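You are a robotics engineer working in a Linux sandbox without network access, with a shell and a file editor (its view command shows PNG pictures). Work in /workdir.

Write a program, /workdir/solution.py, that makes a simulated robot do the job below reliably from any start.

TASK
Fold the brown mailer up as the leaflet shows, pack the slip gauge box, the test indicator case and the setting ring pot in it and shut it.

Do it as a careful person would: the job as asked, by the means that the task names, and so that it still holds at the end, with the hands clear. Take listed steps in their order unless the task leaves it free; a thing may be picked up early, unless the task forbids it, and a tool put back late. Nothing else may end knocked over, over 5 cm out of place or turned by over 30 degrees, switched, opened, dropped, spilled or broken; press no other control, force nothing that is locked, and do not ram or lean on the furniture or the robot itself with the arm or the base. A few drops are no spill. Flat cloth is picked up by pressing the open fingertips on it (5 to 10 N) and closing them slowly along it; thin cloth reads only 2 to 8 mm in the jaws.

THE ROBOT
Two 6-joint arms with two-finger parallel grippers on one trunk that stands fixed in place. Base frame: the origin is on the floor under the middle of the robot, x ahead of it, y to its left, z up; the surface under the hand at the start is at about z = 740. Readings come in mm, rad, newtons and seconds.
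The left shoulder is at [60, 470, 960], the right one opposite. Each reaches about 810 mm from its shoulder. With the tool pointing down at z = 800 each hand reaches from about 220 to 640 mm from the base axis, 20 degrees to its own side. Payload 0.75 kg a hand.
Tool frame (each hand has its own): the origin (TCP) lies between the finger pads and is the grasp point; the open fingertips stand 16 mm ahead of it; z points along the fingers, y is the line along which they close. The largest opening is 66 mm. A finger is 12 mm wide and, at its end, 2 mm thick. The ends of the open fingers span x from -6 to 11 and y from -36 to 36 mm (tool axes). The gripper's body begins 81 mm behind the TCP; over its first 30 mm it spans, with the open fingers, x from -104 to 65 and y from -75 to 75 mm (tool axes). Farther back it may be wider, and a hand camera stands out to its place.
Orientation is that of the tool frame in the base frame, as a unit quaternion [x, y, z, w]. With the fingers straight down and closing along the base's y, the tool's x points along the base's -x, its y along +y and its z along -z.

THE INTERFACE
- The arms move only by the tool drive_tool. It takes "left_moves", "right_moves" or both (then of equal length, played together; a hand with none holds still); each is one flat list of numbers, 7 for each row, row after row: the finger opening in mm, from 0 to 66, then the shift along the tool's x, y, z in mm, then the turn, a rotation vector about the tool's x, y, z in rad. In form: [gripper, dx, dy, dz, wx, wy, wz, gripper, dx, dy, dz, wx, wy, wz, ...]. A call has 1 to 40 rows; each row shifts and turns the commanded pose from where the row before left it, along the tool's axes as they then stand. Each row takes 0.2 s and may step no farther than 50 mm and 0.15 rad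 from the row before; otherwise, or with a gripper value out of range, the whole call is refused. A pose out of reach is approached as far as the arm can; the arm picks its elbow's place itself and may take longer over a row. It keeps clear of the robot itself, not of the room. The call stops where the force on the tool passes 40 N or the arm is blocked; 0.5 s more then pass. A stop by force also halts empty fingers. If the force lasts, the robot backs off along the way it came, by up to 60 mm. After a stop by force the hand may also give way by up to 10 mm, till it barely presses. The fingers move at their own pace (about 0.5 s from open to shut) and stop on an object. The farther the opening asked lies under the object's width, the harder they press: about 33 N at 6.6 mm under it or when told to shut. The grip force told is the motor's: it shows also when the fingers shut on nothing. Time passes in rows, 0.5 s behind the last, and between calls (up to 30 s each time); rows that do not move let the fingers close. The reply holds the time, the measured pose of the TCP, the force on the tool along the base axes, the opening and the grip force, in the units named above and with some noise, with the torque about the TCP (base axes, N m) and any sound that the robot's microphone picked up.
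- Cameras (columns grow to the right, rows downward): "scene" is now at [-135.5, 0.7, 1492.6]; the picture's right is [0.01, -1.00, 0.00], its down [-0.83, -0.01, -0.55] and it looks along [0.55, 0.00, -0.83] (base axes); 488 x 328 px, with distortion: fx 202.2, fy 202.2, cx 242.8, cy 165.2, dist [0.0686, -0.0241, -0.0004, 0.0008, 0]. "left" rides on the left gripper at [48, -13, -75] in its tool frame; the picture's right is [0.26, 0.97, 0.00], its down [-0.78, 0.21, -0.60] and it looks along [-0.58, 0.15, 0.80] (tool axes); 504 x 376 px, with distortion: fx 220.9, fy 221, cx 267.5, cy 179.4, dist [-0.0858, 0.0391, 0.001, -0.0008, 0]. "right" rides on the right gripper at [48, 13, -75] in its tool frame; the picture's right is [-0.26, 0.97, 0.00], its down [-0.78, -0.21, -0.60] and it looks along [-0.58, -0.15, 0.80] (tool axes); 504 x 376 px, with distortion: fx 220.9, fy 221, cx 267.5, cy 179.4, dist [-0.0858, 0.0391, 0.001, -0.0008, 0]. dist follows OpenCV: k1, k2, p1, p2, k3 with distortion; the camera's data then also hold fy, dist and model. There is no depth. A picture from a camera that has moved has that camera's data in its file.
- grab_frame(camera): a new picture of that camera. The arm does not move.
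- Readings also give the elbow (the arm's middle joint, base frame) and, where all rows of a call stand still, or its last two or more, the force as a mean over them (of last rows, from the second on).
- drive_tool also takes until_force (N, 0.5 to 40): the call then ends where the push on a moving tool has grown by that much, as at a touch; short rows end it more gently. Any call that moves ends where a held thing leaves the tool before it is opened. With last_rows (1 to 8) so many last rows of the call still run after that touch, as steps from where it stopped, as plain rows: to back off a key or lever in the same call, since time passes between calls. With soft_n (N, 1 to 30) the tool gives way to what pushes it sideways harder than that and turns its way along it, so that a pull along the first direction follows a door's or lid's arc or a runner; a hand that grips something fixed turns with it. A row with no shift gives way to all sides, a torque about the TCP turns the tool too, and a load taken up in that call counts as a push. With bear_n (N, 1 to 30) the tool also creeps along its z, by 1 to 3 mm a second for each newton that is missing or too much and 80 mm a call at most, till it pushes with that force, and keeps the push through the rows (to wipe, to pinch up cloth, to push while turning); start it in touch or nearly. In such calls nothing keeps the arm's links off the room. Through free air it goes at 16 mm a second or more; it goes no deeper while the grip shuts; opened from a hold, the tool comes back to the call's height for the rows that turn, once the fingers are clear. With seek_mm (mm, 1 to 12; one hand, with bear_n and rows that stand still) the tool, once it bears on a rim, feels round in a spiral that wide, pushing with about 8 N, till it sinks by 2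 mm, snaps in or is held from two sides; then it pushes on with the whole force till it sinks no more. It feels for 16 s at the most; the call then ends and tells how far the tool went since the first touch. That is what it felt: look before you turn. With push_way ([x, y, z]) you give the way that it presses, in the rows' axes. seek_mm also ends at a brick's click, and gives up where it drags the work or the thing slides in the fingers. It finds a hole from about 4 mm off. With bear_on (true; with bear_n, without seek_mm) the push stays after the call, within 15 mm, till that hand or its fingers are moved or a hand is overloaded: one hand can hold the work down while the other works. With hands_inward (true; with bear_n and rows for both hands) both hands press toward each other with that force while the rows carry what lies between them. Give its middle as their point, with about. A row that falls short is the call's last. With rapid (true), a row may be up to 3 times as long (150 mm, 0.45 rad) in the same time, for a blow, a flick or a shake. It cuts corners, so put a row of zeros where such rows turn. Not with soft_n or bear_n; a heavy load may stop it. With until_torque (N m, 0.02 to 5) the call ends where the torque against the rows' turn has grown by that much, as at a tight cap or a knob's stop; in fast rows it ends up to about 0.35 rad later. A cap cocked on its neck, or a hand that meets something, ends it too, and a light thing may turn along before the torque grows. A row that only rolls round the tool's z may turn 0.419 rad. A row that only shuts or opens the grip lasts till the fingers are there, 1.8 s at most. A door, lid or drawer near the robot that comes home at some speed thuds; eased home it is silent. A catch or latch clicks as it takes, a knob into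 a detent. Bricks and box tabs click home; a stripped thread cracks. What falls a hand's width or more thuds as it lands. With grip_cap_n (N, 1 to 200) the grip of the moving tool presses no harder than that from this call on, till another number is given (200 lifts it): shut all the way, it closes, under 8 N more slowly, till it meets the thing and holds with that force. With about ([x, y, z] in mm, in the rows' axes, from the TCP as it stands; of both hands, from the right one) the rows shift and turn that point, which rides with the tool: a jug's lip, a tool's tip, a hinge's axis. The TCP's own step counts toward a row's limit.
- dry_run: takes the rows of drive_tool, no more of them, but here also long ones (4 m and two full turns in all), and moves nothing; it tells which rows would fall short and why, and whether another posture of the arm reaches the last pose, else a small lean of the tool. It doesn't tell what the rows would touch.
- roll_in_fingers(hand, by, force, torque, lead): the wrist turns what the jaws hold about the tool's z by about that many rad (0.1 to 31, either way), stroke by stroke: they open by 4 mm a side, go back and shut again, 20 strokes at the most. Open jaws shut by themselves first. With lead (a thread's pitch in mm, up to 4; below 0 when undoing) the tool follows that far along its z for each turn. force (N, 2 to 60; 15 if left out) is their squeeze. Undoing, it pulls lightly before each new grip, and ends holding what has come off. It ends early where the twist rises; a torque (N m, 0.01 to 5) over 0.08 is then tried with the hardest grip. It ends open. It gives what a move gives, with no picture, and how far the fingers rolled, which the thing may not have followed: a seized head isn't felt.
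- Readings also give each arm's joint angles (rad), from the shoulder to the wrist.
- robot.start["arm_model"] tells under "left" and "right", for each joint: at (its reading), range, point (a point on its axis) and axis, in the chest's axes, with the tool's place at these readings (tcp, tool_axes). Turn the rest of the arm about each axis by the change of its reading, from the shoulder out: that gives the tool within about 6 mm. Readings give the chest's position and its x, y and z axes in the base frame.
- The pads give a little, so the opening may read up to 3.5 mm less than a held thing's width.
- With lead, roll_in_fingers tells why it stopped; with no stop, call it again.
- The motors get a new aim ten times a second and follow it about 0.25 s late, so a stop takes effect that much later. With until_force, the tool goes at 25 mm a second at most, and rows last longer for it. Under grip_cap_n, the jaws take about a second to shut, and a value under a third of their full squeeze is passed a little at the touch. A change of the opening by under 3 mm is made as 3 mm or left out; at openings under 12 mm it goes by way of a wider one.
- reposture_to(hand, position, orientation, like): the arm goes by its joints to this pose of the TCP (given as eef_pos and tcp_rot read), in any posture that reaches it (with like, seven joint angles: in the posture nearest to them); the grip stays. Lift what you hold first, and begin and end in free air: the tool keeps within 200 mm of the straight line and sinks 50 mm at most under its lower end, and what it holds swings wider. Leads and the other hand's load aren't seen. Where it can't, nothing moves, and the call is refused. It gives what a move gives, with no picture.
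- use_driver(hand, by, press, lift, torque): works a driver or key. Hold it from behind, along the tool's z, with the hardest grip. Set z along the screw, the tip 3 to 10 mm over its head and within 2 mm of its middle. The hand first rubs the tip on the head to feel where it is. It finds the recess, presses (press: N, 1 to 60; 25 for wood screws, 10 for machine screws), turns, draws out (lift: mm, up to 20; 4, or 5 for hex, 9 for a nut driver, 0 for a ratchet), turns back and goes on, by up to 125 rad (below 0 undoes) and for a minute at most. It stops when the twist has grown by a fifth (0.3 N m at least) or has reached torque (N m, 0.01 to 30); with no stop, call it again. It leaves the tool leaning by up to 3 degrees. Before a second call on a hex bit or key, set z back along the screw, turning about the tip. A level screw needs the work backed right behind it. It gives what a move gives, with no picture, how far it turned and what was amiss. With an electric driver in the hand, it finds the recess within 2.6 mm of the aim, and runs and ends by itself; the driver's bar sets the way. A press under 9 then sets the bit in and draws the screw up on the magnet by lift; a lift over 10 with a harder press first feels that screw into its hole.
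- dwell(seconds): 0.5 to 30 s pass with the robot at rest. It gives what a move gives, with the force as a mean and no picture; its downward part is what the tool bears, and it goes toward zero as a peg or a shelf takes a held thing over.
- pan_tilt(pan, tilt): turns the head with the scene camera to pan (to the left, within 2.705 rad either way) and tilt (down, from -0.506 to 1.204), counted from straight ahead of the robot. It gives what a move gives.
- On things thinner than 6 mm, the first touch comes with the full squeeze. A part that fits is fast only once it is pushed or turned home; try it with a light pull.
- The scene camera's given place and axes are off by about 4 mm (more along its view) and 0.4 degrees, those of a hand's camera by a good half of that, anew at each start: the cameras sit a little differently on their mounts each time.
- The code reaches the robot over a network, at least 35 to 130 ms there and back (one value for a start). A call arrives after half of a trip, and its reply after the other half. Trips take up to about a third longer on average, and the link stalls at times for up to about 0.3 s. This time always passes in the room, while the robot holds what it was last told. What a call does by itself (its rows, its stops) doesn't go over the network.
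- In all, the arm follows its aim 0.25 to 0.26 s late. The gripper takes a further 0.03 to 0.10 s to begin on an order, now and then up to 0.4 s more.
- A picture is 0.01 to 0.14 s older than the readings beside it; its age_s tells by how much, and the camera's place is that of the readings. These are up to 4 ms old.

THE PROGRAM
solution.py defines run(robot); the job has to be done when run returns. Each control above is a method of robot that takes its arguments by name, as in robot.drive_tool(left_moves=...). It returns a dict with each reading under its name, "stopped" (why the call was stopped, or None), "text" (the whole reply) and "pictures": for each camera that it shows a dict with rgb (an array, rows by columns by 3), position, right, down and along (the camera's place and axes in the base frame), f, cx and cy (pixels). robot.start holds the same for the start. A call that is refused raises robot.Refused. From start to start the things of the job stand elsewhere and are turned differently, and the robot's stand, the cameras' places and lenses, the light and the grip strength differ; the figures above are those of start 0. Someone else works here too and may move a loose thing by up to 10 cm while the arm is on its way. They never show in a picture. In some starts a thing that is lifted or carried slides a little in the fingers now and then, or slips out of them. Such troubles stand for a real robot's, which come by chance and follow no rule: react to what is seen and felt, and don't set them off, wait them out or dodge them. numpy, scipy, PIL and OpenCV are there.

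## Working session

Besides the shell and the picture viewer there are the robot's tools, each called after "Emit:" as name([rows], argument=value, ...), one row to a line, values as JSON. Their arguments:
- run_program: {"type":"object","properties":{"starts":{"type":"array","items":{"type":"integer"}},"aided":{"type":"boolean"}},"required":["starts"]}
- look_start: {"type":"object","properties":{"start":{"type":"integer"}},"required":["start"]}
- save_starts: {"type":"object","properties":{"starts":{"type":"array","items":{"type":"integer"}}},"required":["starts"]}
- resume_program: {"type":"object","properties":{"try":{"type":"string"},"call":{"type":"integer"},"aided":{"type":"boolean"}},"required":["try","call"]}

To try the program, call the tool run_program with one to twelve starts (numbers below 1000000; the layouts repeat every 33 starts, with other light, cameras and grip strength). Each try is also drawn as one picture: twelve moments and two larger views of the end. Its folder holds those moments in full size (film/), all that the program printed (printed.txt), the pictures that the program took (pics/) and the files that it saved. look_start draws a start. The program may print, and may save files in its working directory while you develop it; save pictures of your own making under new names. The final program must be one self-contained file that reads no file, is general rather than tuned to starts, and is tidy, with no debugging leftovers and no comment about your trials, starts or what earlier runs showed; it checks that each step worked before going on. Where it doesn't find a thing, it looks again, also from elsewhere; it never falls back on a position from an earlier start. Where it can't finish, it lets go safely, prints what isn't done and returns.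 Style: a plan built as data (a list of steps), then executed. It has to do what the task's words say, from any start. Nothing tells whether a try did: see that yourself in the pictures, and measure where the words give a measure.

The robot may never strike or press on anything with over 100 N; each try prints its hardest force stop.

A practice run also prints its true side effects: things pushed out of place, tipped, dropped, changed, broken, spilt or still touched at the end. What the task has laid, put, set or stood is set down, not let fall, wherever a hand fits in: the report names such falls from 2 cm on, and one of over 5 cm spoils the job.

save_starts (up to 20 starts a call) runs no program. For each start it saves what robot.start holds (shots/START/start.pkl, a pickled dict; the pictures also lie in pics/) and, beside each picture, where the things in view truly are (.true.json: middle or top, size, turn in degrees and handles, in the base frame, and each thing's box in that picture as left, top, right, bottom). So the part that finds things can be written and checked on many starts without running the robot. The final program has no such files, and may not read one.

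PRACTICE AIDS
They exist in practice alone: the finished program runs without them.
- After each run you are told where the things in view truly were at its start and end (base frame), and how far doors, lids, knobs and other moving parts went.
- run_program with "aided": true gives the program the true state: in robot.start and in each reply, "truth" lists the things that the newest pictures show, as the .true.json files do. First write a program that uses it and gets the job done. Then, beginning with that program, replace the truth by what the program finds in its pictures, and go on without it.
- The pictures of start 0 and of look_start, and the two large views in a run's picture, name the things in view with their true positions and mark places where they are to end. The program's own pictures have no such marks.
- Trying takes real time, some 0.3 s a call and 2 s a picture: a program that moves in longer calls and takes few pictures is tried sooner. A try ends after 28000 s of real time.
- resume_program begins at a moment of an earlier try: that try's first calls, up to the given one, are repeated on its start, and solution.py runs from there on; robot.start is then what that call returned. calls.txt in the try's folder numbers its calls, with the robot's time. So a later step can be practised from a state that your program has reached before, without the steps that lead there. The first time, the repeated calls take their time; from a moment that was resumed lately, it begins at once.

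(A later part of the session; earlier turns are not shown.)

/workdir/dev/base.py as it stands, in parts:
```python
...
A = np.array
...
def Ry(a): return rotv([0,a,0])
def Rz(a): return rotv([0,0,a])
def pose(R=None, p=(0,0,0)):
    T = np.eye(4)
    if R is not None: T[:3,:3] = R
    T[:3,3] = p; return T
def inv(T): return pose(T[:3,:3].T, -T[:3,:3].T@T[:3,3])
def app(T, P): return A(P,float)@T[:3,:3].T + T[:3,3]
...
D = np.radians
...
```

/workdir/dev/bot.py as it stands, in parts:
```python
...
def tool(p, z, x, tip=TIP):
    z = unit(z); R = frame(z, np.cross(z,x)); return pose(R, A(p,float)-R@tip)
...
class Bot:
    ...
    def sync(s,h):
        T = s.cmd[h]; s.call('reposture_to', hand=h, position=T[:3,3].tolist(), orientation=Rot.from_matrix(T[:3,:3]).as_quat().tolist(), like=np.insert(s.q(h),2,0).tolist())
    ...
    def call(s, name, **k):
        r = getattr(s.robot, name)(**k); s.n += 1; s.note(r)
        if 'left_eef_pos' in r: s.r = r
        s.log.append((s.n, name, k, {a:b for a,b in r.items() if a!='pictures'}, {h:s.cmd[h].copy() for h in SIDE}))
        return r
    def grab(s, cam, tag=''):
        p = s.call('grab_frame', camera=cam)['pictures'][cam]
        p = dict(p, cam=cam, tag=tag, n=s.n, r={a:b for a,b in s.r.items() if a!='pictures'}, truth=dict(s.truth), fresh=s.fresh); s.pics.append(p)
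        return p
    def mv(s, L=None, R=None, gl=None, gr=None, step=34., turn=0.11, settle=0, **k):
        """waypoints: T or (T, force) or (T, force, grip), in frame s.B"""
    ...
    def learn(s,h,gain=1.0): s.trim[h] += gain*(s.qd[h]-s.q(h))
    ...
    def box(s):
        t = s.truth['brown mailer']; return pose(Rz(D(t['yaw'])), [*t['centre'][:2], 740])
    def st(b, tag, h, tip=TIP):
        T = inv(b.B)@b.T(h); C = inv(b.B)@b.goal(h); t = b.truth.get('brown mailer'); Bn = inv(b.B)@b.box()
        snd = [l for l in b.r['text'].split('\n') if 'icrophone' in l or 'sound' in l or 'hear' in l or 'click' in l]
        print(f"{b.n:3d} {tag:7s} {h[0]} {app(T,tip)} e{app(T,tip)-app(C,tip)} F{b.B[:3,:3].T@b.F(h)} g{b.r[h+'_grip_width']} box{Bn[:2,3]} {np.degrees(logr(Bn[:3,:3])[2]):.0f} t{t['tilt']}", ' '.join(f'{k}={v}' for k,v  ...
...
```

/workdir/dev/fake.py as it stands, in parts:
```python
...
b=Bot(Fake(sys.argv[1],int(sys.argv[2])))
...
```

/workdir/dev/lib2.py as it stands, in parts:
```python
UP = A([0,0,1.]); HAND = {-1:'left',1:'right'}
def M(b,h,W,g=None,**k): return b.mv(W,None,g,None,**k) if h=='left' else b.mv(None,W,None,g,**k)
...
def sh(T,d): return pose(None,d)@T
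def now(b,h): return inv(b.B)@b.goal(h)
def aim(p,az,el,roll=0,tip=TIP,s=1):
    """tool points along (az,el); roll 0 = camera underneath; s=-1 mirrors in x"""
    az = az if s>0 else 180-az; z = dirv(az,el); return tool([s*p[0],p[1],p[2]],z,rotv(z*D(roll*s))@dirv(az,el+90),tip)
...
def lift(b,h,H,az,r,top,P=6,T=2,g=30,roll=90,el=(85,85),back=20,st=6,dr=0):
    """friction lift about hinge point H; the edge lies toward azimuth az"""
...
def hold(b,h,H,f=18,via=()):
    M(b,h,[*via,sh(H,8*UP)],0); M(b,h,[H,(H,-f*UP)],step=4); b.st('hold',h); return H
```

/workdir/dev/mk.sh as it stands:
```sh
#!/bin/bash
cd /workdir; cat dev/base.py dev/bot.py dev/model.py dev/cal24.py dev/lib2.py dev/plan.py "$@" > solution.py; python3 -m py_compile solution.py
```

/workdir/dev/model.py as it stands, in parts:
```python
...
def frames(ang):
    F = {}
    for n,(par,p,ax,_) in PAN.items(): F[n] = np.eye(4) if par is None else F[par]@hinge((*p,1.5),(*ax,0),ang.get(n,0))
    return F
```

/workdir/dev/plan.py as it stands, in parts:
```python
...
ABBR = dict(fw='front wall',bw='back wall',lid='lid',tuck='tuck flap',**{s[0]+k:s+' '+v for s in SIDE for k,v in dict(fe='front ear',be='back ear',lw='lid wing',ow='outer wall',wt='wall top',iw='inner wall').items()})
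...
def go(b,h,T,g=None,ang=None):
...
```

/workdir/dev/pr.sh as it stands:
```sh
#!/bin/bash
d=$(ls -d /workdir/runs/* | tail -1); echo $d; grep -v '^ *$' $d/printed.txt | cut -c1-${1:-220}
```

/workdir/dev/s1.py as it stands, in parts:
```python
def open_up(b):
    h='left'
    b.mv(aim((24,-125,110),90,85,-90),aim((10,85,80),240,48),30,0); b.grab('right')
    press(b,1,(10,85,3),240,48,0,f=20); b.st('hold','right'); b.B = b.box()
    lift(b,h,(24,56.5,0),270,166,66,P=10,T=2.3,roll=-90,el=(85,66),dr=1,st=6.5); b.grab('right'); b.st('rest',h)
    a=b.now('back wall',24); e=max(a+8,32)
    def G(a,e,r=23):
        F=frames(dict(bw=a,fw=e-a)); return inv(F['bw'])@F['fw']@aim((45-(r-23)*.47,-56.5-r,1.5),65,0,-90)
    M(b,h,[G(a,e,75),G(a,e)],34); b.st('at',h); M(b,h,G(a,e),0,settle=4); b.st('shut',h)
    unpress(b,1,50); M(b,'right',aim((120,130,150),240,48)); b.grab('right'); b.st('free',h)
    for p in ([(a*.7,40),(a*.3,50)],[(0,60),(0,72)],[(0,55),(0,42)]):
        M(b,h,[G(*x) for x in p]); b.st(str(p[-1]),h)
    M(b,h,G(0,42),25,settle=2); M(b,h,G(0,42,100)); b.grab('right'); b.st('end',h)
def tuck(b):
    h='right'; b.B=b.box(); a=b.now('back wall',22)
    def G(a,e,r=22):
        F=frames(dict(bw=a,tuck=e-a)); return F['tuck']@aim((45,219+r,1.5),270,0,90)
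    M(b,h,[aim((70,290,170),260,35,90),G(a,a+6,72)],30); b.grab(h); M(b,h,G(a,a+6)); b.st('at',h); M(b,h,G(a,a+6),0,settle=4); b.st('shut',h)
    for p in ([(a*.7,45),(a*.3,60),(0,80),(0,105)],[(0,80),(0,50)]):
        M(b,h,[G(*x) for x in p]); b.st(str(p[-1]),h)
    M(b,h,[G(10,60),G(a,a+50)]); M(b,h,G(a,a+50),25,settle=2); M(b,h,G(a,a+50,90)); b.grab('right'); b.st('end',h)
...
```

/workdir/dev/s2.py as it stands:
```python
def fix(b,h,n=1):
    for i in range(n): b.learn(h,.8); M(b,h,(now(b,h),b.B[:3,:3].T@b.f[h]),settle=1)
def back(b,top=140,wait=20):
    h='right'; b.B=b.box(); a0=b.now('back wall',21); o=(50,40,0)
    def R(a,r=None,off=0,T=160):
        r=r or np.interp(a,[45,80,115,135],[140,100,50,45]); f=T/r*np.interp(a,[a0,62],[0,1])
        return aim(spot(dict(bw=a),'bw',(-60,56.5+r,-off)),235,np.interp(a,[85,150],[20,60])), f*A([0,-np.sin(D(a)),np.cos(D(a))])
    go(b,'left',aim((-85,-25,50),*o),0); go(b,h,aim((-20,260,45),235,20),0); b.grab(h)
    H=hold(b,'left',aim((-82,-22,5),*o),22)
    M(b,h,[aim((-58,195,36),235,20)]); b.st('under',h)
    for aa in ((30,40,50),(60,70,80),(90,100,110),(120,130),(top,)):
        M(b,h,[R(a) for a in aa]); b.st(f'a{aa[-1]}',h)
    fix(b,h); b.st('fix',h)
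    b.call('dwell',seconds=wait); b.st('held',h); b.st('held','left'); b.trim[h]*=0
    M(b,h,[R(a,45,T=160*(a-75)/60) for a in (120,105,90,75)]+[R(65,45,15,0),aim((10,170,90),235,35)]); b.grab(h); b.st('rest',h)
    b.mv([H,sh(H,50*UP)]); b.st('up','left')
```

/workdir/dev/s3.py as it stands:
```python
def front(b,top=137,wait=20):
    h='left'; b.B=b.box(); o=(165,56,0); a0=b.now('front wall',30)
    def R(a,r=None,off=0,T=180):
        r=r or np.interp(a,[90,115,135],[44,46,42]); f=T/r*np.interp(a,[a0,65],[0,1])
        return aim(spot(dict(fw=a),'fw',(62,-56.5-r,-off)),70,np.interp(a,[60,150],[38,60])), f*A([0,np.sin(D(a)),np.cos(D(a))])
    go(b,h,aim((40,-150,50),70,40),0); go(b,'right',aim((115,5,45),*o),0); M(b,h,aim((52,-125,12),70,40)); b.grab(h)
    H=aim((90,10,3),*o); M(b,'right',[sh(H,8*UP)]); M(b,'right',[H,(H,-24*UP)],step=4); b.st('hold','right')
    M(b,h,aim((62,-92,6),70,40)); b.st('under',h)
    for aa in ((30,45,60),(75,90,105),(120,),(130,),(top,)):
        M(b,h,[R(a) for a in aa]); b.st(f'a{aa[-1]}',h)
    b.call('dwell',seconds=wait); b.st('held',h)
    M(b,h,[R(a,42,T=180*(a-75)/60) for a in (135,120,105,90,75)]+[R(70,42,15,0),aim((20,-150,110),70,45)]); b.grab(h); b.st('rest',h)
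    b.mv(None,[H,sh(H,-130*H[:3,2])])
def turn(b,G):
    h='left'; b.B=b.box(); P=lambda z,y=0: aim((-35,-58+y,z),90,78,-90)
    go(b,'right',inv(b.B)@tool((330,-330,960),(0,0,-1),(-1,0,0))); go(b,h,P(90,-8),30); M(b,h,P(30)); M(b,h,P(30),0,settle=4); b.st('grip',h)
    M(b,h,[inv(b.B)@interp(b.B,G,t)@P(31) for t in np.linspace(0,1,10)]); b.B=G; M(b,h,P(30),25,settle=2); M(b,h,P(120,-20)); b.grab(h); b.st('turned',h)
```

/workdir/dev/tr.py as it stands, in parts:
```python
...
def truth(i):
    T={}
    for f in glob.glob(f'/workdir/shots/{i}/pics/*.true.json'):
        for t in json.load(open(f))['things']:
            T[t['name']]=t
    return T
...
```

View /tmp/m.png

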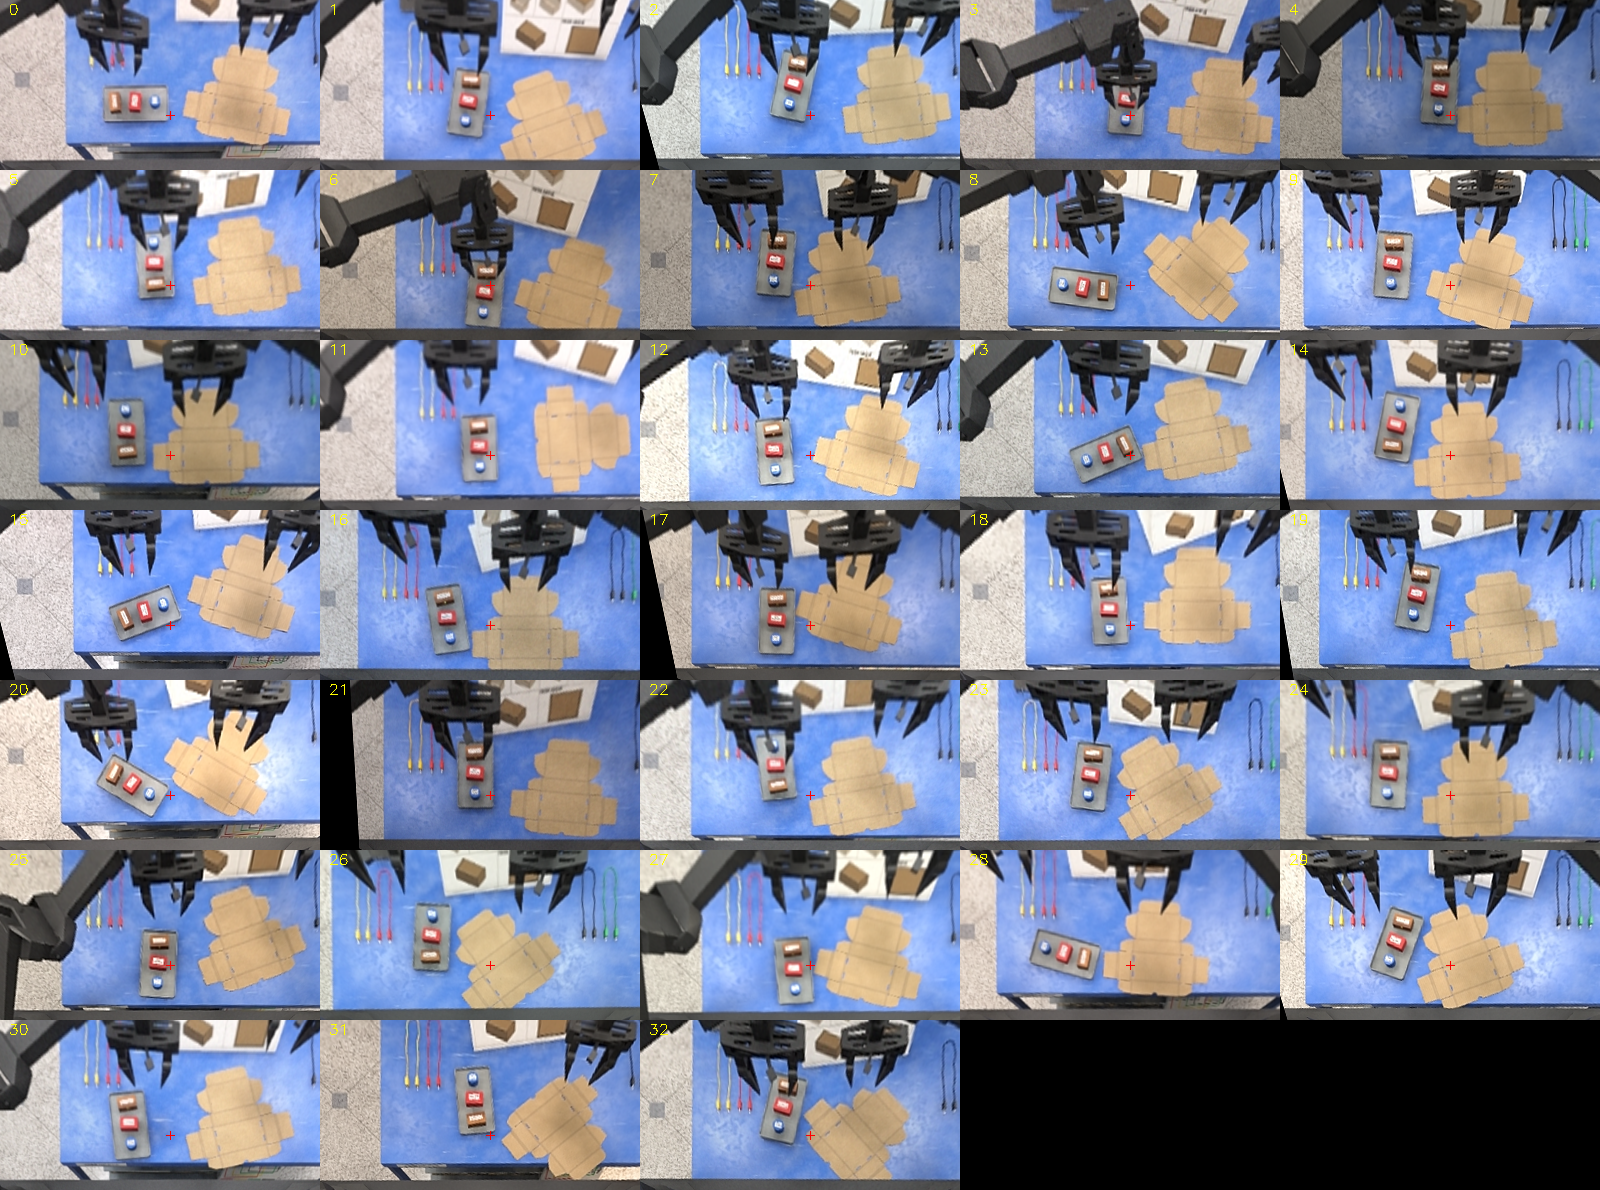

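```bash
cd /workdir
cat > dev/s4.py <<'EOF'
def tray(b,x,y):
    h='left'; b.B=np.eye(4); t=b.truth['outgoing tray']; T0=pose(Rz(D(t['yaw'])),[*t['centre'][:2],740]); print(t)
    P=lambda z: aim((-69,0,z),0,90,0)@pose(Rz(D(90)))
    P=lambda z: tool((-68.5,0,z),(0,0,-1),(0,-1,0)); far={k:0 for k in ABBR}
    b.B=b.box(); go(b,h,inv(b.B)@T0@P(50),24); b.B=np.eye(4); b.grab(h); M(b,h,T0@P(14)); b.learn(h); M(b,h,T0@P(5.5)); M(b,h,T0@P(5.5),0,settle=4); print(b.r['left_grip_width'],b.F(h))
    G=pose(Rz(D(-90)),[x,y,740]); V=sh(T0,[x-T0[0,3],0,0])
    M(b,h,[V@P(5.5),G@P(5.5)],step=20); print(b.r['left_grip_width'],b.F(h)); M(b,h,G@P(5.5),20,settle=2); M(b,h,G@P(80)); b.grab(h); print(b.truth['outgoing tray']); b.trim[h]*=0; b.B=b.box()
def ears(b,s,top=148,wait=20):
    h=HAND[s]; o=HAND[-s]; b.B=b.box(); w=dict(fw=b.now('front wall',80),bw=b.now('back wall',80)); m=A([s,1,1])
    H=aim((-25,0,5),45,68,135,s=s); go(b,o,sh(H,70*UP),0); hold(b,o,H,20); b.B=b.box()
    for n,t,az in (('rfe',-1,180),('rbe',1,165)):
        def R(e,u=43,off=0,T=70):
            F=frames(dict(w,**{n:e}))[n]; return aim(app(F,(95+u,t*(56.5+18),-2-off)),az,42,90,s=s), m*F[:3,2]*T/u*np.clip(e/15,0,1)
        go(b,h,sh(R(0,43,22)[0],[s*25,0,20]),0); M(b,h,R(0,40,18)); b.st('at',h)
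        for ee in (range(0,91,15),(105,120,135,top)): M(b,h,[R(e) for e in ee]); b.st(f'e{ee[-1]}',h)
        b.call('dwell',seconds=wait); b.st('held',h)
        M(b,h,[R(e,T=70*(e-80)/70) for e in (130,110,95,80)]+[R(70,43,30,0)]); b.grab(h); b.st('rest',h)
    M(b,o,[H,sh(H,80*UP)]); go(b,o,aim((-200,-40,170),20,65,0,s=s))
EOF
sed -i "s/aim((62,-92,6),70,40)/aim((62,-99,6),70,40)/" dev/s3.py; sed -i "s/def back(b,top=140/def back(b,top=136/; s/    fix(b,h); b.st('fix',h)//" dev/s2.py
python3 - <<'EOF'
s=open('/workdir/dev/s1.py').read(); open('/workdir/dev/s1a.py','w').write(s[:s.index('def tuck')].replace("b.mv(aim((24,-125,110),90,85,-90),aim((10,85,80),240,48),30,0)","go(b,h,aim((24,-125,110),90,85,-90),30); go(b,'right',aim((10,85,80),240,48),0)"))
EOF
cat > dev/e22.py <<'EOF'
def main(b):
    b.sync('left'); b.sync('right'); b.grab('scene'); b.grab('left'); b.grab('right'); b.B = b.box()
    tray(b,355,335); open_up(b); back(b); front(b); turn(b,pose(Rz(D(-90)),[400,-40,740])); ears(b,1); ears(b,-1)
EOF
dev/mk.sh dev/s1a.py dev/s2.py dev/s3.py dev/s4.py dev/e22.py; python3 dev/fake.py 027_start24 8 419 -45 -149
cat > dev/e25.py <<'EOF'
def main(b):
    b.B = b.box(); ears(b,1); ears(b,-1)
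EOF
dev/mk.sh dev/s4.py dev/e25.py; python3 dev/fake.py 043_start24 26 400 -40 -90; python3 -c "
import pickle
for l in pickle.load(open('runs/027_start24/log.pkl','rb'))['log'][:9]: print(l[0],l[1],[t['name'] for t in l[3].get('truth') or [] if 'tray' in t['name']])"; grep -h -A12 'outgoing' shots/24/pics/*scene.true.json | tr -d ' \n' | head -c 400
```

```text
Traceback (most recent call last):
  File "/workdir/dev/fake.py", line 28, in <module>
    with contextlib.redirect_stdout(o): main(b)
                                        ~~~~^^^
  File "<string>", line 365, in main
  File "<string>", line 346, in tray
KeyError: 'outgoing tray'
 5
ok 40 calls []
1 reposture_to []
2 reposture_to []
3 grab_frame []
4 drive_tool []
5 drive_tool []
6 drive_tool []
7 drive_tool []
8 drive_tool []
9 grab_frame []
{"time_s":0.0,"things":[{"name":"brownmailer","centre":[348.0,-96.0,741.0],"size":[196.0,113.0,3.0],"yaw":-87.0,"tilt":0,"foot_top_z":[740.0,743.0],"box":[247,178,291,199]},{"name":"slipgaugebox","centre":[553.0,241.0,754.0],"size":[72.0,42.0,20.0],"yaw":-89.0,"tilt":0,"foot_top_z":[744.0,764.0],"box":[196,148,211,157]},{"name":"brownmailerinside","top":[352.0,-96.0,743.0],"size":[152.0,86.0],"yaw
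```

```bash
cd /workdir && sed -i "s/t=b.truth\['outgoing tray'\]; T0/t=dict(yaw=-93,centre=[473,246]); T0/; s/print(b.truth\['outgoing tray'\])/print(b.truth.get('outgoing tray'))/; /P=lambda z: aim((-69/d" dev/s4.py; dev/mk.sh dev/s1a.py dev/s2.py dev/s3.py dev/s4.py dev/e22.py; python3 dev/fake.py 027_start24 8 419 -45 -149
```

```text
Traceback (most recent call last):
  File "/workdir/dev/fake.py", line 28, in <module>
    with contextlib.redirect_stdout(o): main(b)
                                        ~~~~^^^
  File "<string>", line 364, in main
  File "<string>", line 361, in ears
  File "<string>", line 280, in go
RuntimeError: go: unreachable left None
 93
```

Emit:
resume_program(try="027_start24", call=22, aided=true)

```text
start 24: the program ran to its end; ended at 368 s after 115 calls; force stops 0; side effects: parcel tray was pushed out of place; picture: runs/044_start24/film.png
truly, at the start (base frame, mm): brown mailer middle [348.0, -96.0, 741.0], turned -87.0 degrees; slip gauge box middle [553.0, 241.0, 754.0], turned -89.0 degrees; brown mailer inside top [352.0, -96.0, 743.0], turned -87.0 degrees; test indicator case middle [473.0, 246.0, 754.0], turned -98.0 degrees; setting ring pot middle [395.0, 250.0, 754.0], turned -93.0 degrees; outgoing tray middle [473.0, 246.0, 747.0], turned -93.0 degrees; red banana plug middle [552.0, 345.0, 746.0], turned -90.0 degrees; red banana plug middle [552.0, 385.0, 746.0], turned -90.0 degrees; yellow banana plug middle [552.0, 430.0, 746.0], turned -90.0 degrees; brown mailer front wall middle [265.0, -99.0, 741.0], turned to 0.0 degrees (shut 90.0, open 0.0); brown mailer left front ear middle [261.0, 20.0, 741.0], turned to -0.0 degrees (shut 90.0, open 0.0); brown mailer left outer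 wall middle [342.0, 29.0, 741.0], turned to -0.0 degrees (shut 90.0, open 0.0); brown mailer left inner wall middle [340.0, 88.0, 741.0], turned to 0.0 degrees (shut 90.0, open 0.0); brown mailer left wall top middle [341.0, 59.0, 741.0], turned to 0.0 degrees (shut 90.0, open 0.0); brown mailer right front ear middle [272.0, -219.0, 741.0], turned to -0.0 degrees (shut 90.0, open 0.0); brown mailer back wall middle [431.0, -92.0, 741.0], turned to -0.0 degrees (shut 90.0, open 0.0)
truly, at the end (base frame, mm): brown mailer middle [403.0, -40.0, 741.0], turned -90.0 degrees; slip gauge box middle [436.0, 331.0, 754.0], turned -86.0 degrees; brown mailer inside top [407.0, -40.0, 743.0], turned -90.0 degrees; test indicator case middle [356.0, 331.0, 754.0], turned -95.0 degrees; setting ring pot middle [278.0, 332.0, 754.0], turned -90.0 degrees; brown mailer left wall top middle [403.0, 114.0, 742.0], turned to 0.1 degrees (shut 90.0, open 0.0); brown mailer left back ear middle [449.0, 53.0, 775.0], turned to 92.2 degrees (shut 90.0, open 0.0); brown mailer left inner wall middle [404.0, 144.0, 742.0], turned to -0.0 degrees (shut 90.0, open 0.0); brown mailer left outer wall middle [403.0, 85.0, 742.0], turned to 0.1 degrees (shut 90.0, open 0.0); brown mailer left lid wing middle [509.0, 65.0, 839.0], turned to 0.2 degrees (shut 90.0, open 0.0); brown mailer left front ear middle [364.0, 53.0, 772.0], turned to 94.8 degrees (shut 90.0, open 0.0); brown mailer back wall middle [471.0, -41.0, 765.0], turned to 63.5 degrees (shut 90.0, open 0.0); brown mailer lid middle [508.0, -41.0, 838.0], turned to -0.7 degrees (shut 90.0, open 0.0); brown mailer front wall middle [339.0, -40.0, 767.0], turned to 74.3 degrees (shut 90.0, open 0.0); brown mailer right front ear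 middle [363.0, -133.0, 772.0], turned to 94.7 degrees (shut 90.0, open 0.0); brown mailer right inner wall middle [402.0, -225.0, 742.0], turned to -0.0 degrees (shut 90.0, open 0.0)
truly, parts that move: brown mailer front wall turns from 90 (shut) to 0 (open) degrees: 0 at the start, 0 to 137.5 on the way, 74.3 at the end; brown mailer left front ear turns from 90 (shut) to 0 (open) degrees: -0 at the start, -6 to 158.1 on the way, 94.8 at the end; brown mailer left outer wall turns from 90 (shut) to 0 (open) degrees: -0 at the start, -0 to 1.6 on the way, 0.1 at the end; brown mailer left inner wall turns from 90 (shut) to 0 (open) degrees: 0 at the start, 0 to 0 on the way, -0 at the end; brown mailer left wall top turns from 90 (shut) to 0 (open) degrees: 0 at the start, 0 to 0.2 on the way, 0.1 at the end; brown mailer right front ear turns from 90 (shut) to 0 (open) degrees: -0 at the start, -6 to 158 on the way, 94.7 at the end; brown mailer back wall turns from 90 (shut) to 0 (open) degrees: -0 at the start, -0 to 126.7 on the way, 63.5 at the end; brown mailer tuck flap turns from 90 (shut) to 0 (open) degrees: 0 at the start, -0.6 to 2.2 on the way, -0.6 at the end
```

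```bash
cd /workdir && dev/pr.sh | cut -c1-150 | sed -E 's/ (l|r)?(low|row|lwt|rwt|lt|lbe|rbe|lfe|rfe|llw|rlw|tf|riw|liw)=-?[0-4]\.[0-9]//g' | grep -v -E ' (near|a50|a80|a60|a105|a120|at|shut|free) '
```

```text
/workdir/runs/044_start24
{'yaw': -93, 'centre': [473, 246]}
2.3 [ 1.3 -0.4  4.8]
2.3 [ 3.6 -2.2 -2.9]
{'name': 'outgoing tray', 'centre': [356.0, 331.0, 747.0], 'size': [140.0, 260.0, 14.0], 'yaw': -90.0, 'tilt': 0, 'foot_top_z': [740.0, 754.0]}
 19 hold    r [ 8.8 83.4  6.4] e[-1.2 -1.6  3.4] F[ 0.1 -1.8 25.1] g0.0 box[0. 0.] 0 t0  
 21 push    l [  24.3 -107.7    0. ] e[0.3 1.8 0. ] F[  0.1 -14.3   4.3] g31.6 box[-0.9  0.5] 0 t0  
 22 top     l [ 22.4 -11.9 151.2] e[-1.9 -0.5  1.6] F[ -0.  -10.7   6.6] g30.0 box[-1.2 31. ] 1 t62 fw=8 bw=62 
 23 off     l [  25.  -119.5   66.7] e[0.7 1.6 1.4] F[-0.5  4.5 -0.9] g29.6 box[-0.5  5. ] 1 t22 fw=1.0 bw=22 
 24 rest    l [  25.  -104.7   69.1] e[0.7 1.6 1.4] F[-0.5  4.5 -0.9] g29.6 box[-0.5  5. ] 1 t22 fw=1.0 bw=22 
 30 (6.569999999999999, 50) l [ 46.  -67.2  36.3] e[1.  3.3 4.2] F[ 0.5 -3.4  3.8] g2.7 box[-1.4  5.5] 1 t10 fw=34 bw=23 
 31 (0, 72) l [ 46.6 -60.7  27.2] e[1.6 2.9 3.8] F[ 1.5 -4.4  3.2] g2.3 box[-1.   4.1] 1 t2 fw=65 bw=23 
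 32 (0, 42) l [ 46.4 -71.8  18.9] e[1.4 1.8 2. ] F[0.1 0.3 1.4] g2.0 box[-0.3  1.4] 1 t1 fw=40 bw=23 
 35 end     l [   8.3 -128.1   69.5] e[-0.5  2.7  1. ] F[-1.   2.7 -1.9] g25.0 box[-0.3  1.4] 1 t0 fw=30 bw=23 
 41 hold    l [-81.9 -20.4   6. ] e[0.1 1.6 1. ] F[-1.5  2.3 22.8] g0.0 box[0. 0.] 0 t0 fw=30 bw=23 
 42 under   r [-56.1 232.8  39.2] e[ 1.9 37.8  3.2] F[9.  6.1 5.7] g0.0 box[-3.3 -1.5] 2 t0 fw=30 bw=23 
 45 a110    r [-59.   36.2  57.6] e[ 1.  -2.1  1.9] F[3.9 2.8 2.9] g0.0 box[-4.1 -1. ] 3 t0 fw=30 bw=108 
 46 a130    r [-60.3  27.7  41.1] e[-0.3 -0.2  3.2] F[5.1 2.5 6.1] g0.0 box[-4.1 -1. ] 3 t0 fw=30 bw=124 lt=-7 
 47 a136    r [-62.   28.1  39. ] e[-2.   2.9  5.1] F[6.3 3.7 8.4] g0.0 box[-4.1 -1. ] 3 t0 fw=30 bw=126 lt=-8 
 48 held    r [-62.4  27.5  38.1] e[-2.4  2.3  4.3] F[5.1 4.  7.8] g0.0 box[-4.1 -1. ] 3 t0 fw=30 bw=127 lt=-10 
 48 held    l [-81.9 -21.4   6.1] e[0.1 0.6 1.1] F[-0.4 -0.6 24.5] g0.0 box[-4.1 -1. ] 3 t0 fw=30 bw=127 lt=-10 
 50 rest    r [  8.4 170.7  91.6] e[-1.6  0.7  1.6] F[-3.3  1.3 -2.3] g0.0 box[-4.1 -1. ] 3 t0 fw=30 bw=72 
 51 up      l [-81.9 -20.3  56.5] e[0.1 1.7 1.5] F[-2.4  4.9 -3. ] g0.0 box[-4.1 -1. ] 3 t0 fw=30 bw=72 
 57 hold    r [89.3  9.4  5.7] e[-0.7 -0.6  2.7] F[ 0.  -0.9 27.3] g0.0 box[-1.4 -0.2] 0 t0 fw=30 bw=72 
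 58 under   l [ 60.5 -98.8   6.8] e[-1.5  0.2  0.8] F[-1.3 -8.6  3.7] g0.0 box[-1.4 -0.2] 0 t0 fw=30 bw=72 
 62 a130    l [ 61.6 -28.   38.2] e[-0.4  2.   2.8] F[ 0.6 -5.3  3.8] g0.0 box[-1.4 -0.2] 0 t0 fw=131 bw=72 
 63 a137    l [ 61.5 -24.3  34.8] e[-0.5  2.5  3.6] F[-0.1 -6.6  5.8] g0.0 box[-1.4 -0.2] 0 t0 fw=136 bw=72 
 64 held    l [ 61.1 -23.1  33.7] e[-0.9  3.7  2.5] F[-0.5 -4.6  5. ] g0.0 box[-1.4 -0.2] -1 t0 fw=138 bw=72 rfe=-6 lfe=-6 
 66 rest    l [  20.7 -148.4  109.6] e[ 0.7  1.6 -0.4] F[ 0.1  3.6 -2.5] g0.0 box[-1.4 -0.2] -1 t0 fw=82 bw=72 
 71 grip    l [-34.5 -55.9  30.3] e[0.5 2.1 0.3] F[ 0.5 -4.4  0.6] g2.0 box[-0.7  7.8] 1 t0 fw=78 bw=70 
 75 turned  l [-34.2 -79.8 118.1] e[ 0.8 -1.8 -1.9] F[ 1.3  1.4 -1.4] g25.0 box[0. 3.] 0 t0 fw=78 bw=70 
 79 hold    l [-25.3  -0.4   3.2] e[-0.3 -0.4 -1.8] F[ 4.4  3.6 17.5] g0.0 box[0. 0.] 0 t0 fw=78 bw=70 
 82 e90     r [ 96.4 -18.9  28.4] e[-2.1 -0.6  0.1] F[ 1.9 -1.6  2.6] g0.0 box[0. 0.] 0 t0 fw=82 bw=70 rfe=92 
 83 e148    r [ 57.7 -37.9  25.1] e[-2.7 -2.7  0.5] F[0.  1.5 0.8] g0.0 box[0. 0.] 0 t0 fw=75 bw=70 rfe=156 
 84 held    r [ 59.2 -39.6  21.6] e[-1.2 -4.4 -2.9] F[0.4 0.4 1. ] g0.0 box[0. 0.] 0 t0 fw=75 bw=70 rfe=158 
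 86 rest    r [139.7 -30.1  26.3] e[-1.4  2.   1.1] F[-1.6  3.1 -1.9] g0.0 box[0. 0.] 0 t0 fw=75 bw=70 rfe=95 
 89 e90     r [95.6 20.3 33.4] e[-2.9 -2.1  0. ] F[ 2.4 -0.4  0.7] g0.0 box[0. 0.] 0 t0 fw=75 bw=72 rfe=95 rbe=94 
 90 e148    r [60.9 40.2 28. ] e[0.6 1.5 0.6] F[ 1.8 -2.2  1.5] g0.0 box[0. 0.] 0 t0 fw=75 bw=65 rfe=95 rbe=150 
 91 held    r [59.7 41.7 27.5] e[-0.7  3.1  0.1] F[ 1.3 -1.8  1.3] g0.0 box[0. 0.] 0 t0 fw=75 bw=65 rfe=95 rbe=153 
 93 rest    r [141.2  37.5  28.9] e[-0.   1.8  0.4] F[-0.9 -0.1  1.2] g0.0 box[0. 0.] 0 t0 fw=75 bw=65 rfe=95 rbe=92 
 99 hold    r [25.8 -0.7  4.4] e[ 0.8 -0.7 -0.6] F[-4.3  3.4 19.2] g0.0 box[0. 0.] 0 t0 fw=75 bw=65 rfe=95 rbe=92 
102 e90     l [-95.  -19.3  31.2] e[3.5 0.2 1.4] F[-3.3 -2.8  1.3] g0.0 box[0. 0.] 0 t0 fw=82 bw=65 rfe=95 lfe=92 rbe=92 
103 e148    l [-57.5 -40.   26.3] e[ 2.9 -3.8  0.8] F[-1.7 -0.4  2.7] g0.0 box[0. 0.] 0 t0 fw=74 bw=65 rfe=95 lfe=158 rbe=92 
104 held    l [-56.5 -39.6  24.8] e[ 3.9 -3.4 -0.6] F[-1.2 -0.2  1.4] g0.0 box[0. 0.] 0 t0 fw=74 bw=65 rfe=95 lfe=158 rbe=92 
106 rest    l [-138.9  -29.9   27.9] e[2.3 3.1 1.7] F[ 1.8  2.5 -3.1] g0.0 box[0. 0.] 0 t0 fw=74 bw=65 rfe=95 lfe=95 rbe=92 
109 e90     l [-95.5  25.1  38.5] e[ 3.  -0.1  2.4] F[-3.1 -2.4  0.6] g0.0 box[0. 0.] 0 t0 fw=74 bw=66 rfe=95 lfe=95 rbe=92 lbe=92 
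110 e148    l [-61.   43.9  30. ] e[-0.6  3.1  1.2] F[-2.3 -3.   1.9] g0.0 box[1. 0.] 0 t0 fw=74 bw=64 rfe=95 lfe=95 rbe=92 lbe=151 
111 held    l [-59.8  44.9  28.7] e[ 0.6  4.1 -0.1] F[-1.1 -1.3  1.3] g0.0 box[1. 0.] 0 t0 fw=74 bw=64 rfe=95 lfe=95 rbe=92 lbe=154 
113 rest    l [-141.    41.3   32.3] e[0.2 3.3 2.2] F[ 2.   2.5 -2.7] g0.0 box[1. 0.] 0 t0 fw=74 bw=64 rfe=95 lfe=95 rbe=92 lbe=92 
```

```bash
cd /workdir
cat > dev/s5.py <<'EOF'
def Wp(s,x,z,lean,tilt,g,f=(0,0),y=0):
    R=Ry(D(lean*s))@aim((0,0,0),90,90-tilt,0)[:3,:3]; tip=A([3,np.sign(-R[0,1]*s)*g/2,16]); return pose(R,A([s*x,y,z])-R@tip),A([s*f[0],0,f[1]]),g
def wall(b,s):
    h=HAND[s]; o=HAND[-s]; b.B=b.box(); I=np.interp
    go(b,h,aim((s*222,0,70),90+90*s,85,90*s),30); b.grab(h)
    H=aim((-35,0,4),45,68,135,s=s); go(b,o,sh(H,70*UP),0); hold(b,o,H,20); b.B=b.box()
    lift(b,h,(s*98.3,0,0),90-90*s,110.2,55,P=6,T=1.8,roll=90*s,el=(85,78),st=7,back=15); b.st('rest',h)
    def P1(a,r=98,T=1.8): return Wp(s,98.3+r*np.cos(D(a))+1.5*np.sin(D(a)),r*np.sin(D(a)),I(a,[10,90],[45,15]),0,I(a,[40,90],[0,40]),T*I(a,[15,50],[0,1])*A([-np.sin(D(a)),np.cos(D(a))]))
    def P2(a):
        r=I(a,[0,90,135],[43,38,34]); c=A([I(a,[0,90,180],[99.8,98,90]),54.5]); d=A([-np.sin(D(a)),np.cos(D(a))])
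        return Wp(s,*(c+r*d),I(a,[0,135],[15,0]),I(a,[20,110],[0,25]),I(a,[0,90],[40,56]),4*A([-d[1],d[0]]))
    M(b,h,[P1(8,135,0),P1(6,105,0)]); b.st('under',h); tip=lambda: A([3,np.sign(-now(b,h)[0,1]*s)*b.g[h]/2,16])
    for aa in ((15,25,35,45),(55,65,75),(82,90)): M(b,h,[P1(a) for a in aa]); b.st(f'a{aa[-1]}',h,tip())
    for aa in ((10,20),(30,45),(60,75),(90,),(105,),(120,),(135,)):
        M(b,h,[P2(a) for a in aa]); b.st(f'r{aa[-1]}',h,tip())
        if aa[-1] in (45,90,135): b.grab(o)
    for g,z in ((44,26),(32,22),(20,18),(10,16),(0,16)):
        M(b,h,Wp(s,94.8-g/2,z,0,25,g),settle=3); b.st(f'g{g}',h,tip()); print(b.r[h+'_gripper_force'])
    b.grab(o); M(b,h,Wp(s,94.8-15,16,0,25,30),settle=3); b.st('open',h); M(b,h,Wp(s,94.8-15,90,0,25,30,y=-25)); b.grab(h); b.st('up',h)
    M(b,o,[H,sh(H,80*UP)]); b.st('free',o)
EOF
cat > dev/e25.py <<'EOF'
def main(b):
    b.sync('left'); b.sync('right'); b.grab('right'); b.grab('left'); b.B = b.box(); wall(b,1)
EOF
cat > dev/pq.sh <<'EOF'
#!/bin/bash
/workdir/dev/pr.sh | sed -E 's/ (l|r)?(low|row|lwt|rwt|lt|lbe|rbe|lfe|rfe|llw|rlw|tf|riw|liw)=-?[0-4]\.[0-9]//g; s/ +/ /g; s/\[ /[/g; s/\.([] ])/\1/g' | cut -c1-${1:-200}
EOF
chmod +x dev/pq.sh; dev/mk.sh dev/s5.py dev/e25.py; python3 dev/fake.py 044_start24 114
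```

```text
ok 38 calls []
```

Emit:
resume_program(try="044_start24", call=137, aided=true)

```text
start 24: the program ran to its end; ended at 421 s after 38 calls; force stops 0; side effects: parcel tray was pushed out of place; picture: runs/045_start24/film.png
truly, at the start (base frame, mm): brown mailer middle [348.0, -96.0, 741.0], turned -87.0 degrees; slip gauge box middle [553.0, 241.0, 754.0], turned -89.0 degrees; brown mailer inside top [352.0, -96.0, 743.0], turned -87.0 degrees; test indicator case middle [473.0, 246.0, 754.0], turned -98.0 degrees; setting ring pot middle [395.0, 250.0, 754.0], turned -93.0 degrees; outgoing tray middle [473.0, 246.0, 747.0], turned -93.0 degrees; red banana plug middle [552.0, 345.0, 746.0], turned -90.0 degrees; red banana plug middle [552.0, 385.0, 746.0], turned -90.0 degrees; yellow banana plug middle [552.0, 430.0, 746.0], turned -90.0 degrees; brown mailer front wall middle [265.0, -99.0, 741.0], turned to 0.0 degrees (shut 90.0, open 0.0); brown mailer left front ear middle [261.0, 20.0, 741.0], turned to -0.0 degrees (shut 90.0, open 0.0); brown mailer left outer wall middle [342.0, 29.0, 741.0], turned to -0.0 degrees (shut 90.0, open 0.0); brown mailer left inner wall middle [340.0, 88.0, 741.0], turned to 0.0 degrees (shut 90.0, open 0.0); brown mailer left wall top middle [341.0, 59.0, 741.0], turned to 0.0 degrees (shut 90.0, open 0.0); brown mailer right front ear middle [272.0, -219.0, 741.0], turned to -0.0 degrees (shut 90.0, open 0.0); brown mailer back wall middle [431.0, -92.0, 741.0], turned to -0.0 degrees (shut 90.0, open 0.0)
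truly, at the end (base frame, mm): brown mailer middle [403.0, -40.0, 741.0], turned -90.0 degrees; slip gauge box middle [436.0, 331.0, 754.0], turned -86.0 degrees; brown mailer inside top [407.0, -40.0, 743.0], turned -90.0 degrees; test indicator case middle [356.0, 331.0, 754.0], turned -95.0 degrees; setting ring pot middle [278.0, 332.0, 754.0], turned -90.0 degrees; brown mailer right front ear middle [363.0, -135.0, 772.0], turned to 90.2 degrees (shut 90.0, open 0.0); brown mailer left front ear middle [363.0, 53.0, 772.0], turned to 94.8 degrees (shut 90.0, open 0.0); brown mailer left back ear middle [449.0, 54.0, 775.0], turned to 92.1 degrees (shut 90.0, open 0.0); brown mailer front wall middle [339.0, -40.0, 767.0], turned to 74.4 degrees (shut 90.0, open 0.0); brown mailer right back ear middle [448.0, -134.0, 775.0], turned to 91.5 degrees (shut 90.0, open 0.0); brown mailer back wall middle [471.0, -40.0, 765.0], turned to 63.5 degrees (shut 90.0, open 0.0); brown mailer right outer wall middle [402.0, -165.0, 742.0], turned to 0.7 degrees (shut 90.0, open 0.0); brown mailer lid middle [508.0, -40.0, 838.0], turned to -0.7 degrees (shut 90.0, open 0.0); brown mailer right wall top middle [402.0, -195.0, 742.0], turned to -0.6 degrees (shut 90.0, open 0.0); brown mailer left outer wall middle [403.0, 85.0, 742.0], turned to 0.1 degrees (shut 90.0, open 0.0); brown mailer left lid wing middle [509.0, 66.0, 839.0], turned to 0.2 degrees (shut 90.0, open 0.0)
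truly, parts that move: brown mailer front wall turns from 90 (shut) to 0 (open) degrees: 0 at the start, 0 to 137.5 on the way, 74.4 at the end; brown mailer left front ear turns from 90 (shut) to 0 (open) degrees: -0 at the start, -6 to 158.1 on the way, 94.8 at the end; brown mailer left outer wall turns from 90 (shut) to 0 (open) degrees: -0 at the start, -0 to 1.6 on the way, 0.1 at the end; brown mailer left inner wall turns from 90 (shut) to 0 (open) degrees: 0 at the start, 0 to 0 on the way, -0 at the end; brown mailer left wall top turns from 90 (shut) to 0 (open) degrees: 0 at the start, 0 to 0.2 on the way, 0.1 at the end; brown mailer right front ear turns from 90 (shut) to 0 (open) degrees: -0 at the start, -6 to 158 on the way, 90.2 at the end; brown mailer back wall turns from 90 (shut) to 0 (open) degrees: -0 at the start, -0 to 126.7 on the way, 63.5 at the end; brown mailer tuck flap turns from 90 (shut) to 0 (open) degrees: 0 at the start, -0.6 to 2.2 on the way, -0.6 at the end
```

```bash
cd /workdir && dev/pq.sh
```

```text
/workdir/runs/045_start24
 10 hold l [-35.4 0.2 3.3] e[-0.4 0.2 -0.7] F[4.5 3 18.6] g0.0 box[0 0] 0 t0 lbe=92 lfe=95 bw=64 fw=74 rfe=95 
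 11 near r [213.2 1.5 5 ] e[-0.3 1.5 -0 ] F[2.3 -1.8 1.4] g30.0 box[0 0] 0 t0 lbe=92 lfe=95 bw=64 fw=74 rfe=95 rbe=92 
 12 push r [207.9 0.5 -0.1] e[-0.6 0.5 -0.1] F[6.9 -3.7 4.8] g31.2 box[0 -1] 0 t0 lbe=92 lfe=95 bw=64 fw=74 rfe=95 rbe=92 
 13 top r [162.9 -6.2 81.4] e[-7.1 -6.7 -1.6] F[-0.2 0.4 -2.1] g30.0 box[0 -1] 0 t0 lbe=92 lfe=95 bw=64 fw=74 rfe=95 rbe=92 
 14 off r [228.3 0.2 35.5] e[0 -0.3 0.6] F[-0.8 3 -2.1] g30.0 box[0 -1] 0 t0 lbe=92 lfe=95 bw=64 fw=74 rfe=95 rbe=92 
 14 rest r [213.4 0.2 37 ] e[0 -0.3 0.6] F[-0.8 3 -2.1] g30.0 box[0 -1] 0 t0 lbe=92 lfe=95 bw=64 fw=74 rfe=95 rbe=92 
 15 under r [202 -1.5 11.7] e[-0.9 -1.5 0.8] F[-0 -2.1 0.6] g0.0 box[0 -1] 0 t0 lbe=92 lfe=95 bw=64 fw=74 rfe=95 rbe=92 
 16 a45 r [167 -1.6 71.1] e[-1.6 -1.6 1.8] F[0.1 0.1 -2.9] g3.9 box[0 -1] 0 t0 lbe=92 lfe=95 bw=64 fw=74 rfe=95 rbe=92 
 17 a75 r [122 -3.6 95.9] e[-3.1 -3.6 1.2] F[0.8 -2.7 1 ] g28.5 box[0 -1] 0 t0 lbe=92 lfe=95 bw=64 fw=74 rfe=95 rbe=92 
 18 a90 r [96.3 -4 98.3] e[-3.5 -4 0.3] F[2.2 -2.1 0.1] g39.8 box[0 -1] 0 t0 lbe=92 lfe=95 bw=64 fw=74 rfe=95 rbe=92 
 19 r20 r [79.2 -7.2 94.2] e[-5.9 -7.2 0.3] F[2.3 -2.3 0 ] g42.5 box[0 -1] 0 t0 lbe=92 lfe=95 bw=64 fw=74 rfe=95 rbe=92 
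 20 r45 r [64.8 -6.5 81.6] e[-5.5 -6.5 -1.6] F[-0.4 0.9 1 ] g48.8 box[0 -1] 0 t0 lbe=92 lfe=95 bw=64 fw=74 rfe=95 rbe=92 
 22 r75 r [60.3 -4.7 61.2] e[-0.5 -4.7 -3.4] F[0.1 -0.1 1.1] g53.8 box[0 -1] 0 t0 lbe=92 lfe=95 bw=64 fw=74 rfe=95 rbe=92 
 23 r90 r [62.5 -2.6 49.7] e[2.5 -2.6 -4.8] F[-0.5 0.9 1.4] g56.6 box[0 -1] 0 t0 lbe=92 lfe=95 bw=64 fw=74 rfe=95 rbe=92 
 25 r105 r [67 -0.9 39.7] e[5.7 -0.9 -5.3] F[-0.5 -0.4 0.9] g56.6 box[0 -1] 0 t0 lbe=92 lfe=95 bw=64 fw=74 rfe=95 rbe=92 
 26 r120 r [72.7 1 31.1] e[8 1 -5.7] F[-0.6 0.8 1.1] g56.6 box[0 -1] 0 t0 lbe=92 lfe=95 bw=64 fw=74 rfe=95 rbe=92 
 27 r135 r [80.1 2.1 24.9] e[10.1 2.1 -5.6] F[1 -0.6 1.1] g56.6 box[0 -1] 0 t0 lbe=92 lfe=95 bw=64 fw=74 rfe=95 rbe=92 
 29 g44 r [73.7 0.5 26.2] e[0.9 0.5 0.2] F[2 -1.8 1.3] g43.7 box[0 -1] 0 t0 lbe=92 lfe=95 bw=64 fw=74 rfe=95 rbe=92 
0.0
 30 g32 r [78.6 1.3 22.6] e[-0.2 1.3 0.6] F[1.7 -1.5 1.1] g31.6 box[0 -1] 0 t0 lbe=92 lfe=95 bw=64 fw=74 rfe=95 rbe=92 
0.0
 31 g20 r [85.6 0.7 18.5] e[0.8 0.7 0.5] F[2.4 -1.4 1.7] g19.9 box[0 -1] 0 t0 lbe=92 lfe=95 bw=64 fw=74 rfe=95 rbe=92 
0.1
 32 g10 r [88.8 2 17.6] e[-1 2 1.6] F[1.2 -0.9 1.5] g9.4 box[0 -1] 0 t0 lbe=92 lfe=95 bw=64 fw=74 rfe=94 rbe=92 
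0.0
 33 g0 r [94.2 2.1 17.5] e[-0.6 2.1 1.5] F[2.5 -1.3 1.5] g0.4 box[0 -1] 0 t0 lbe=92 lfe=95 bw=64 fw=74 rfe=90 rbe=92 
21.0
 35 open r [93.6 2.1 17.4] e[-1.2 2.1 1.4] F[1 -0.9 1.1] g30.4 box[0 -1] 0 t0 lbe=92 lfe=95 bw=64 fw=74 rfe=90 rbe=92 
 37 up r [95.9 -25.8 89.7] e[1.1 -0.8 -0.3] F[-3.6 1.2 -1.7] g30.4 box[0 -1] 0 t0 lbe=92 lfe=95 bw=64 fw=74 rfe=90 rbe=92 
 38 free l [-35.4 -0 81.9] e[-0.4 -0 -2.1] F[0.3 0.4 -2.3] g0.0 box[0 0] 0 t0 lbe=92 lfe=95 bw=64 fw=74 rfe=90 rbe=92 
```

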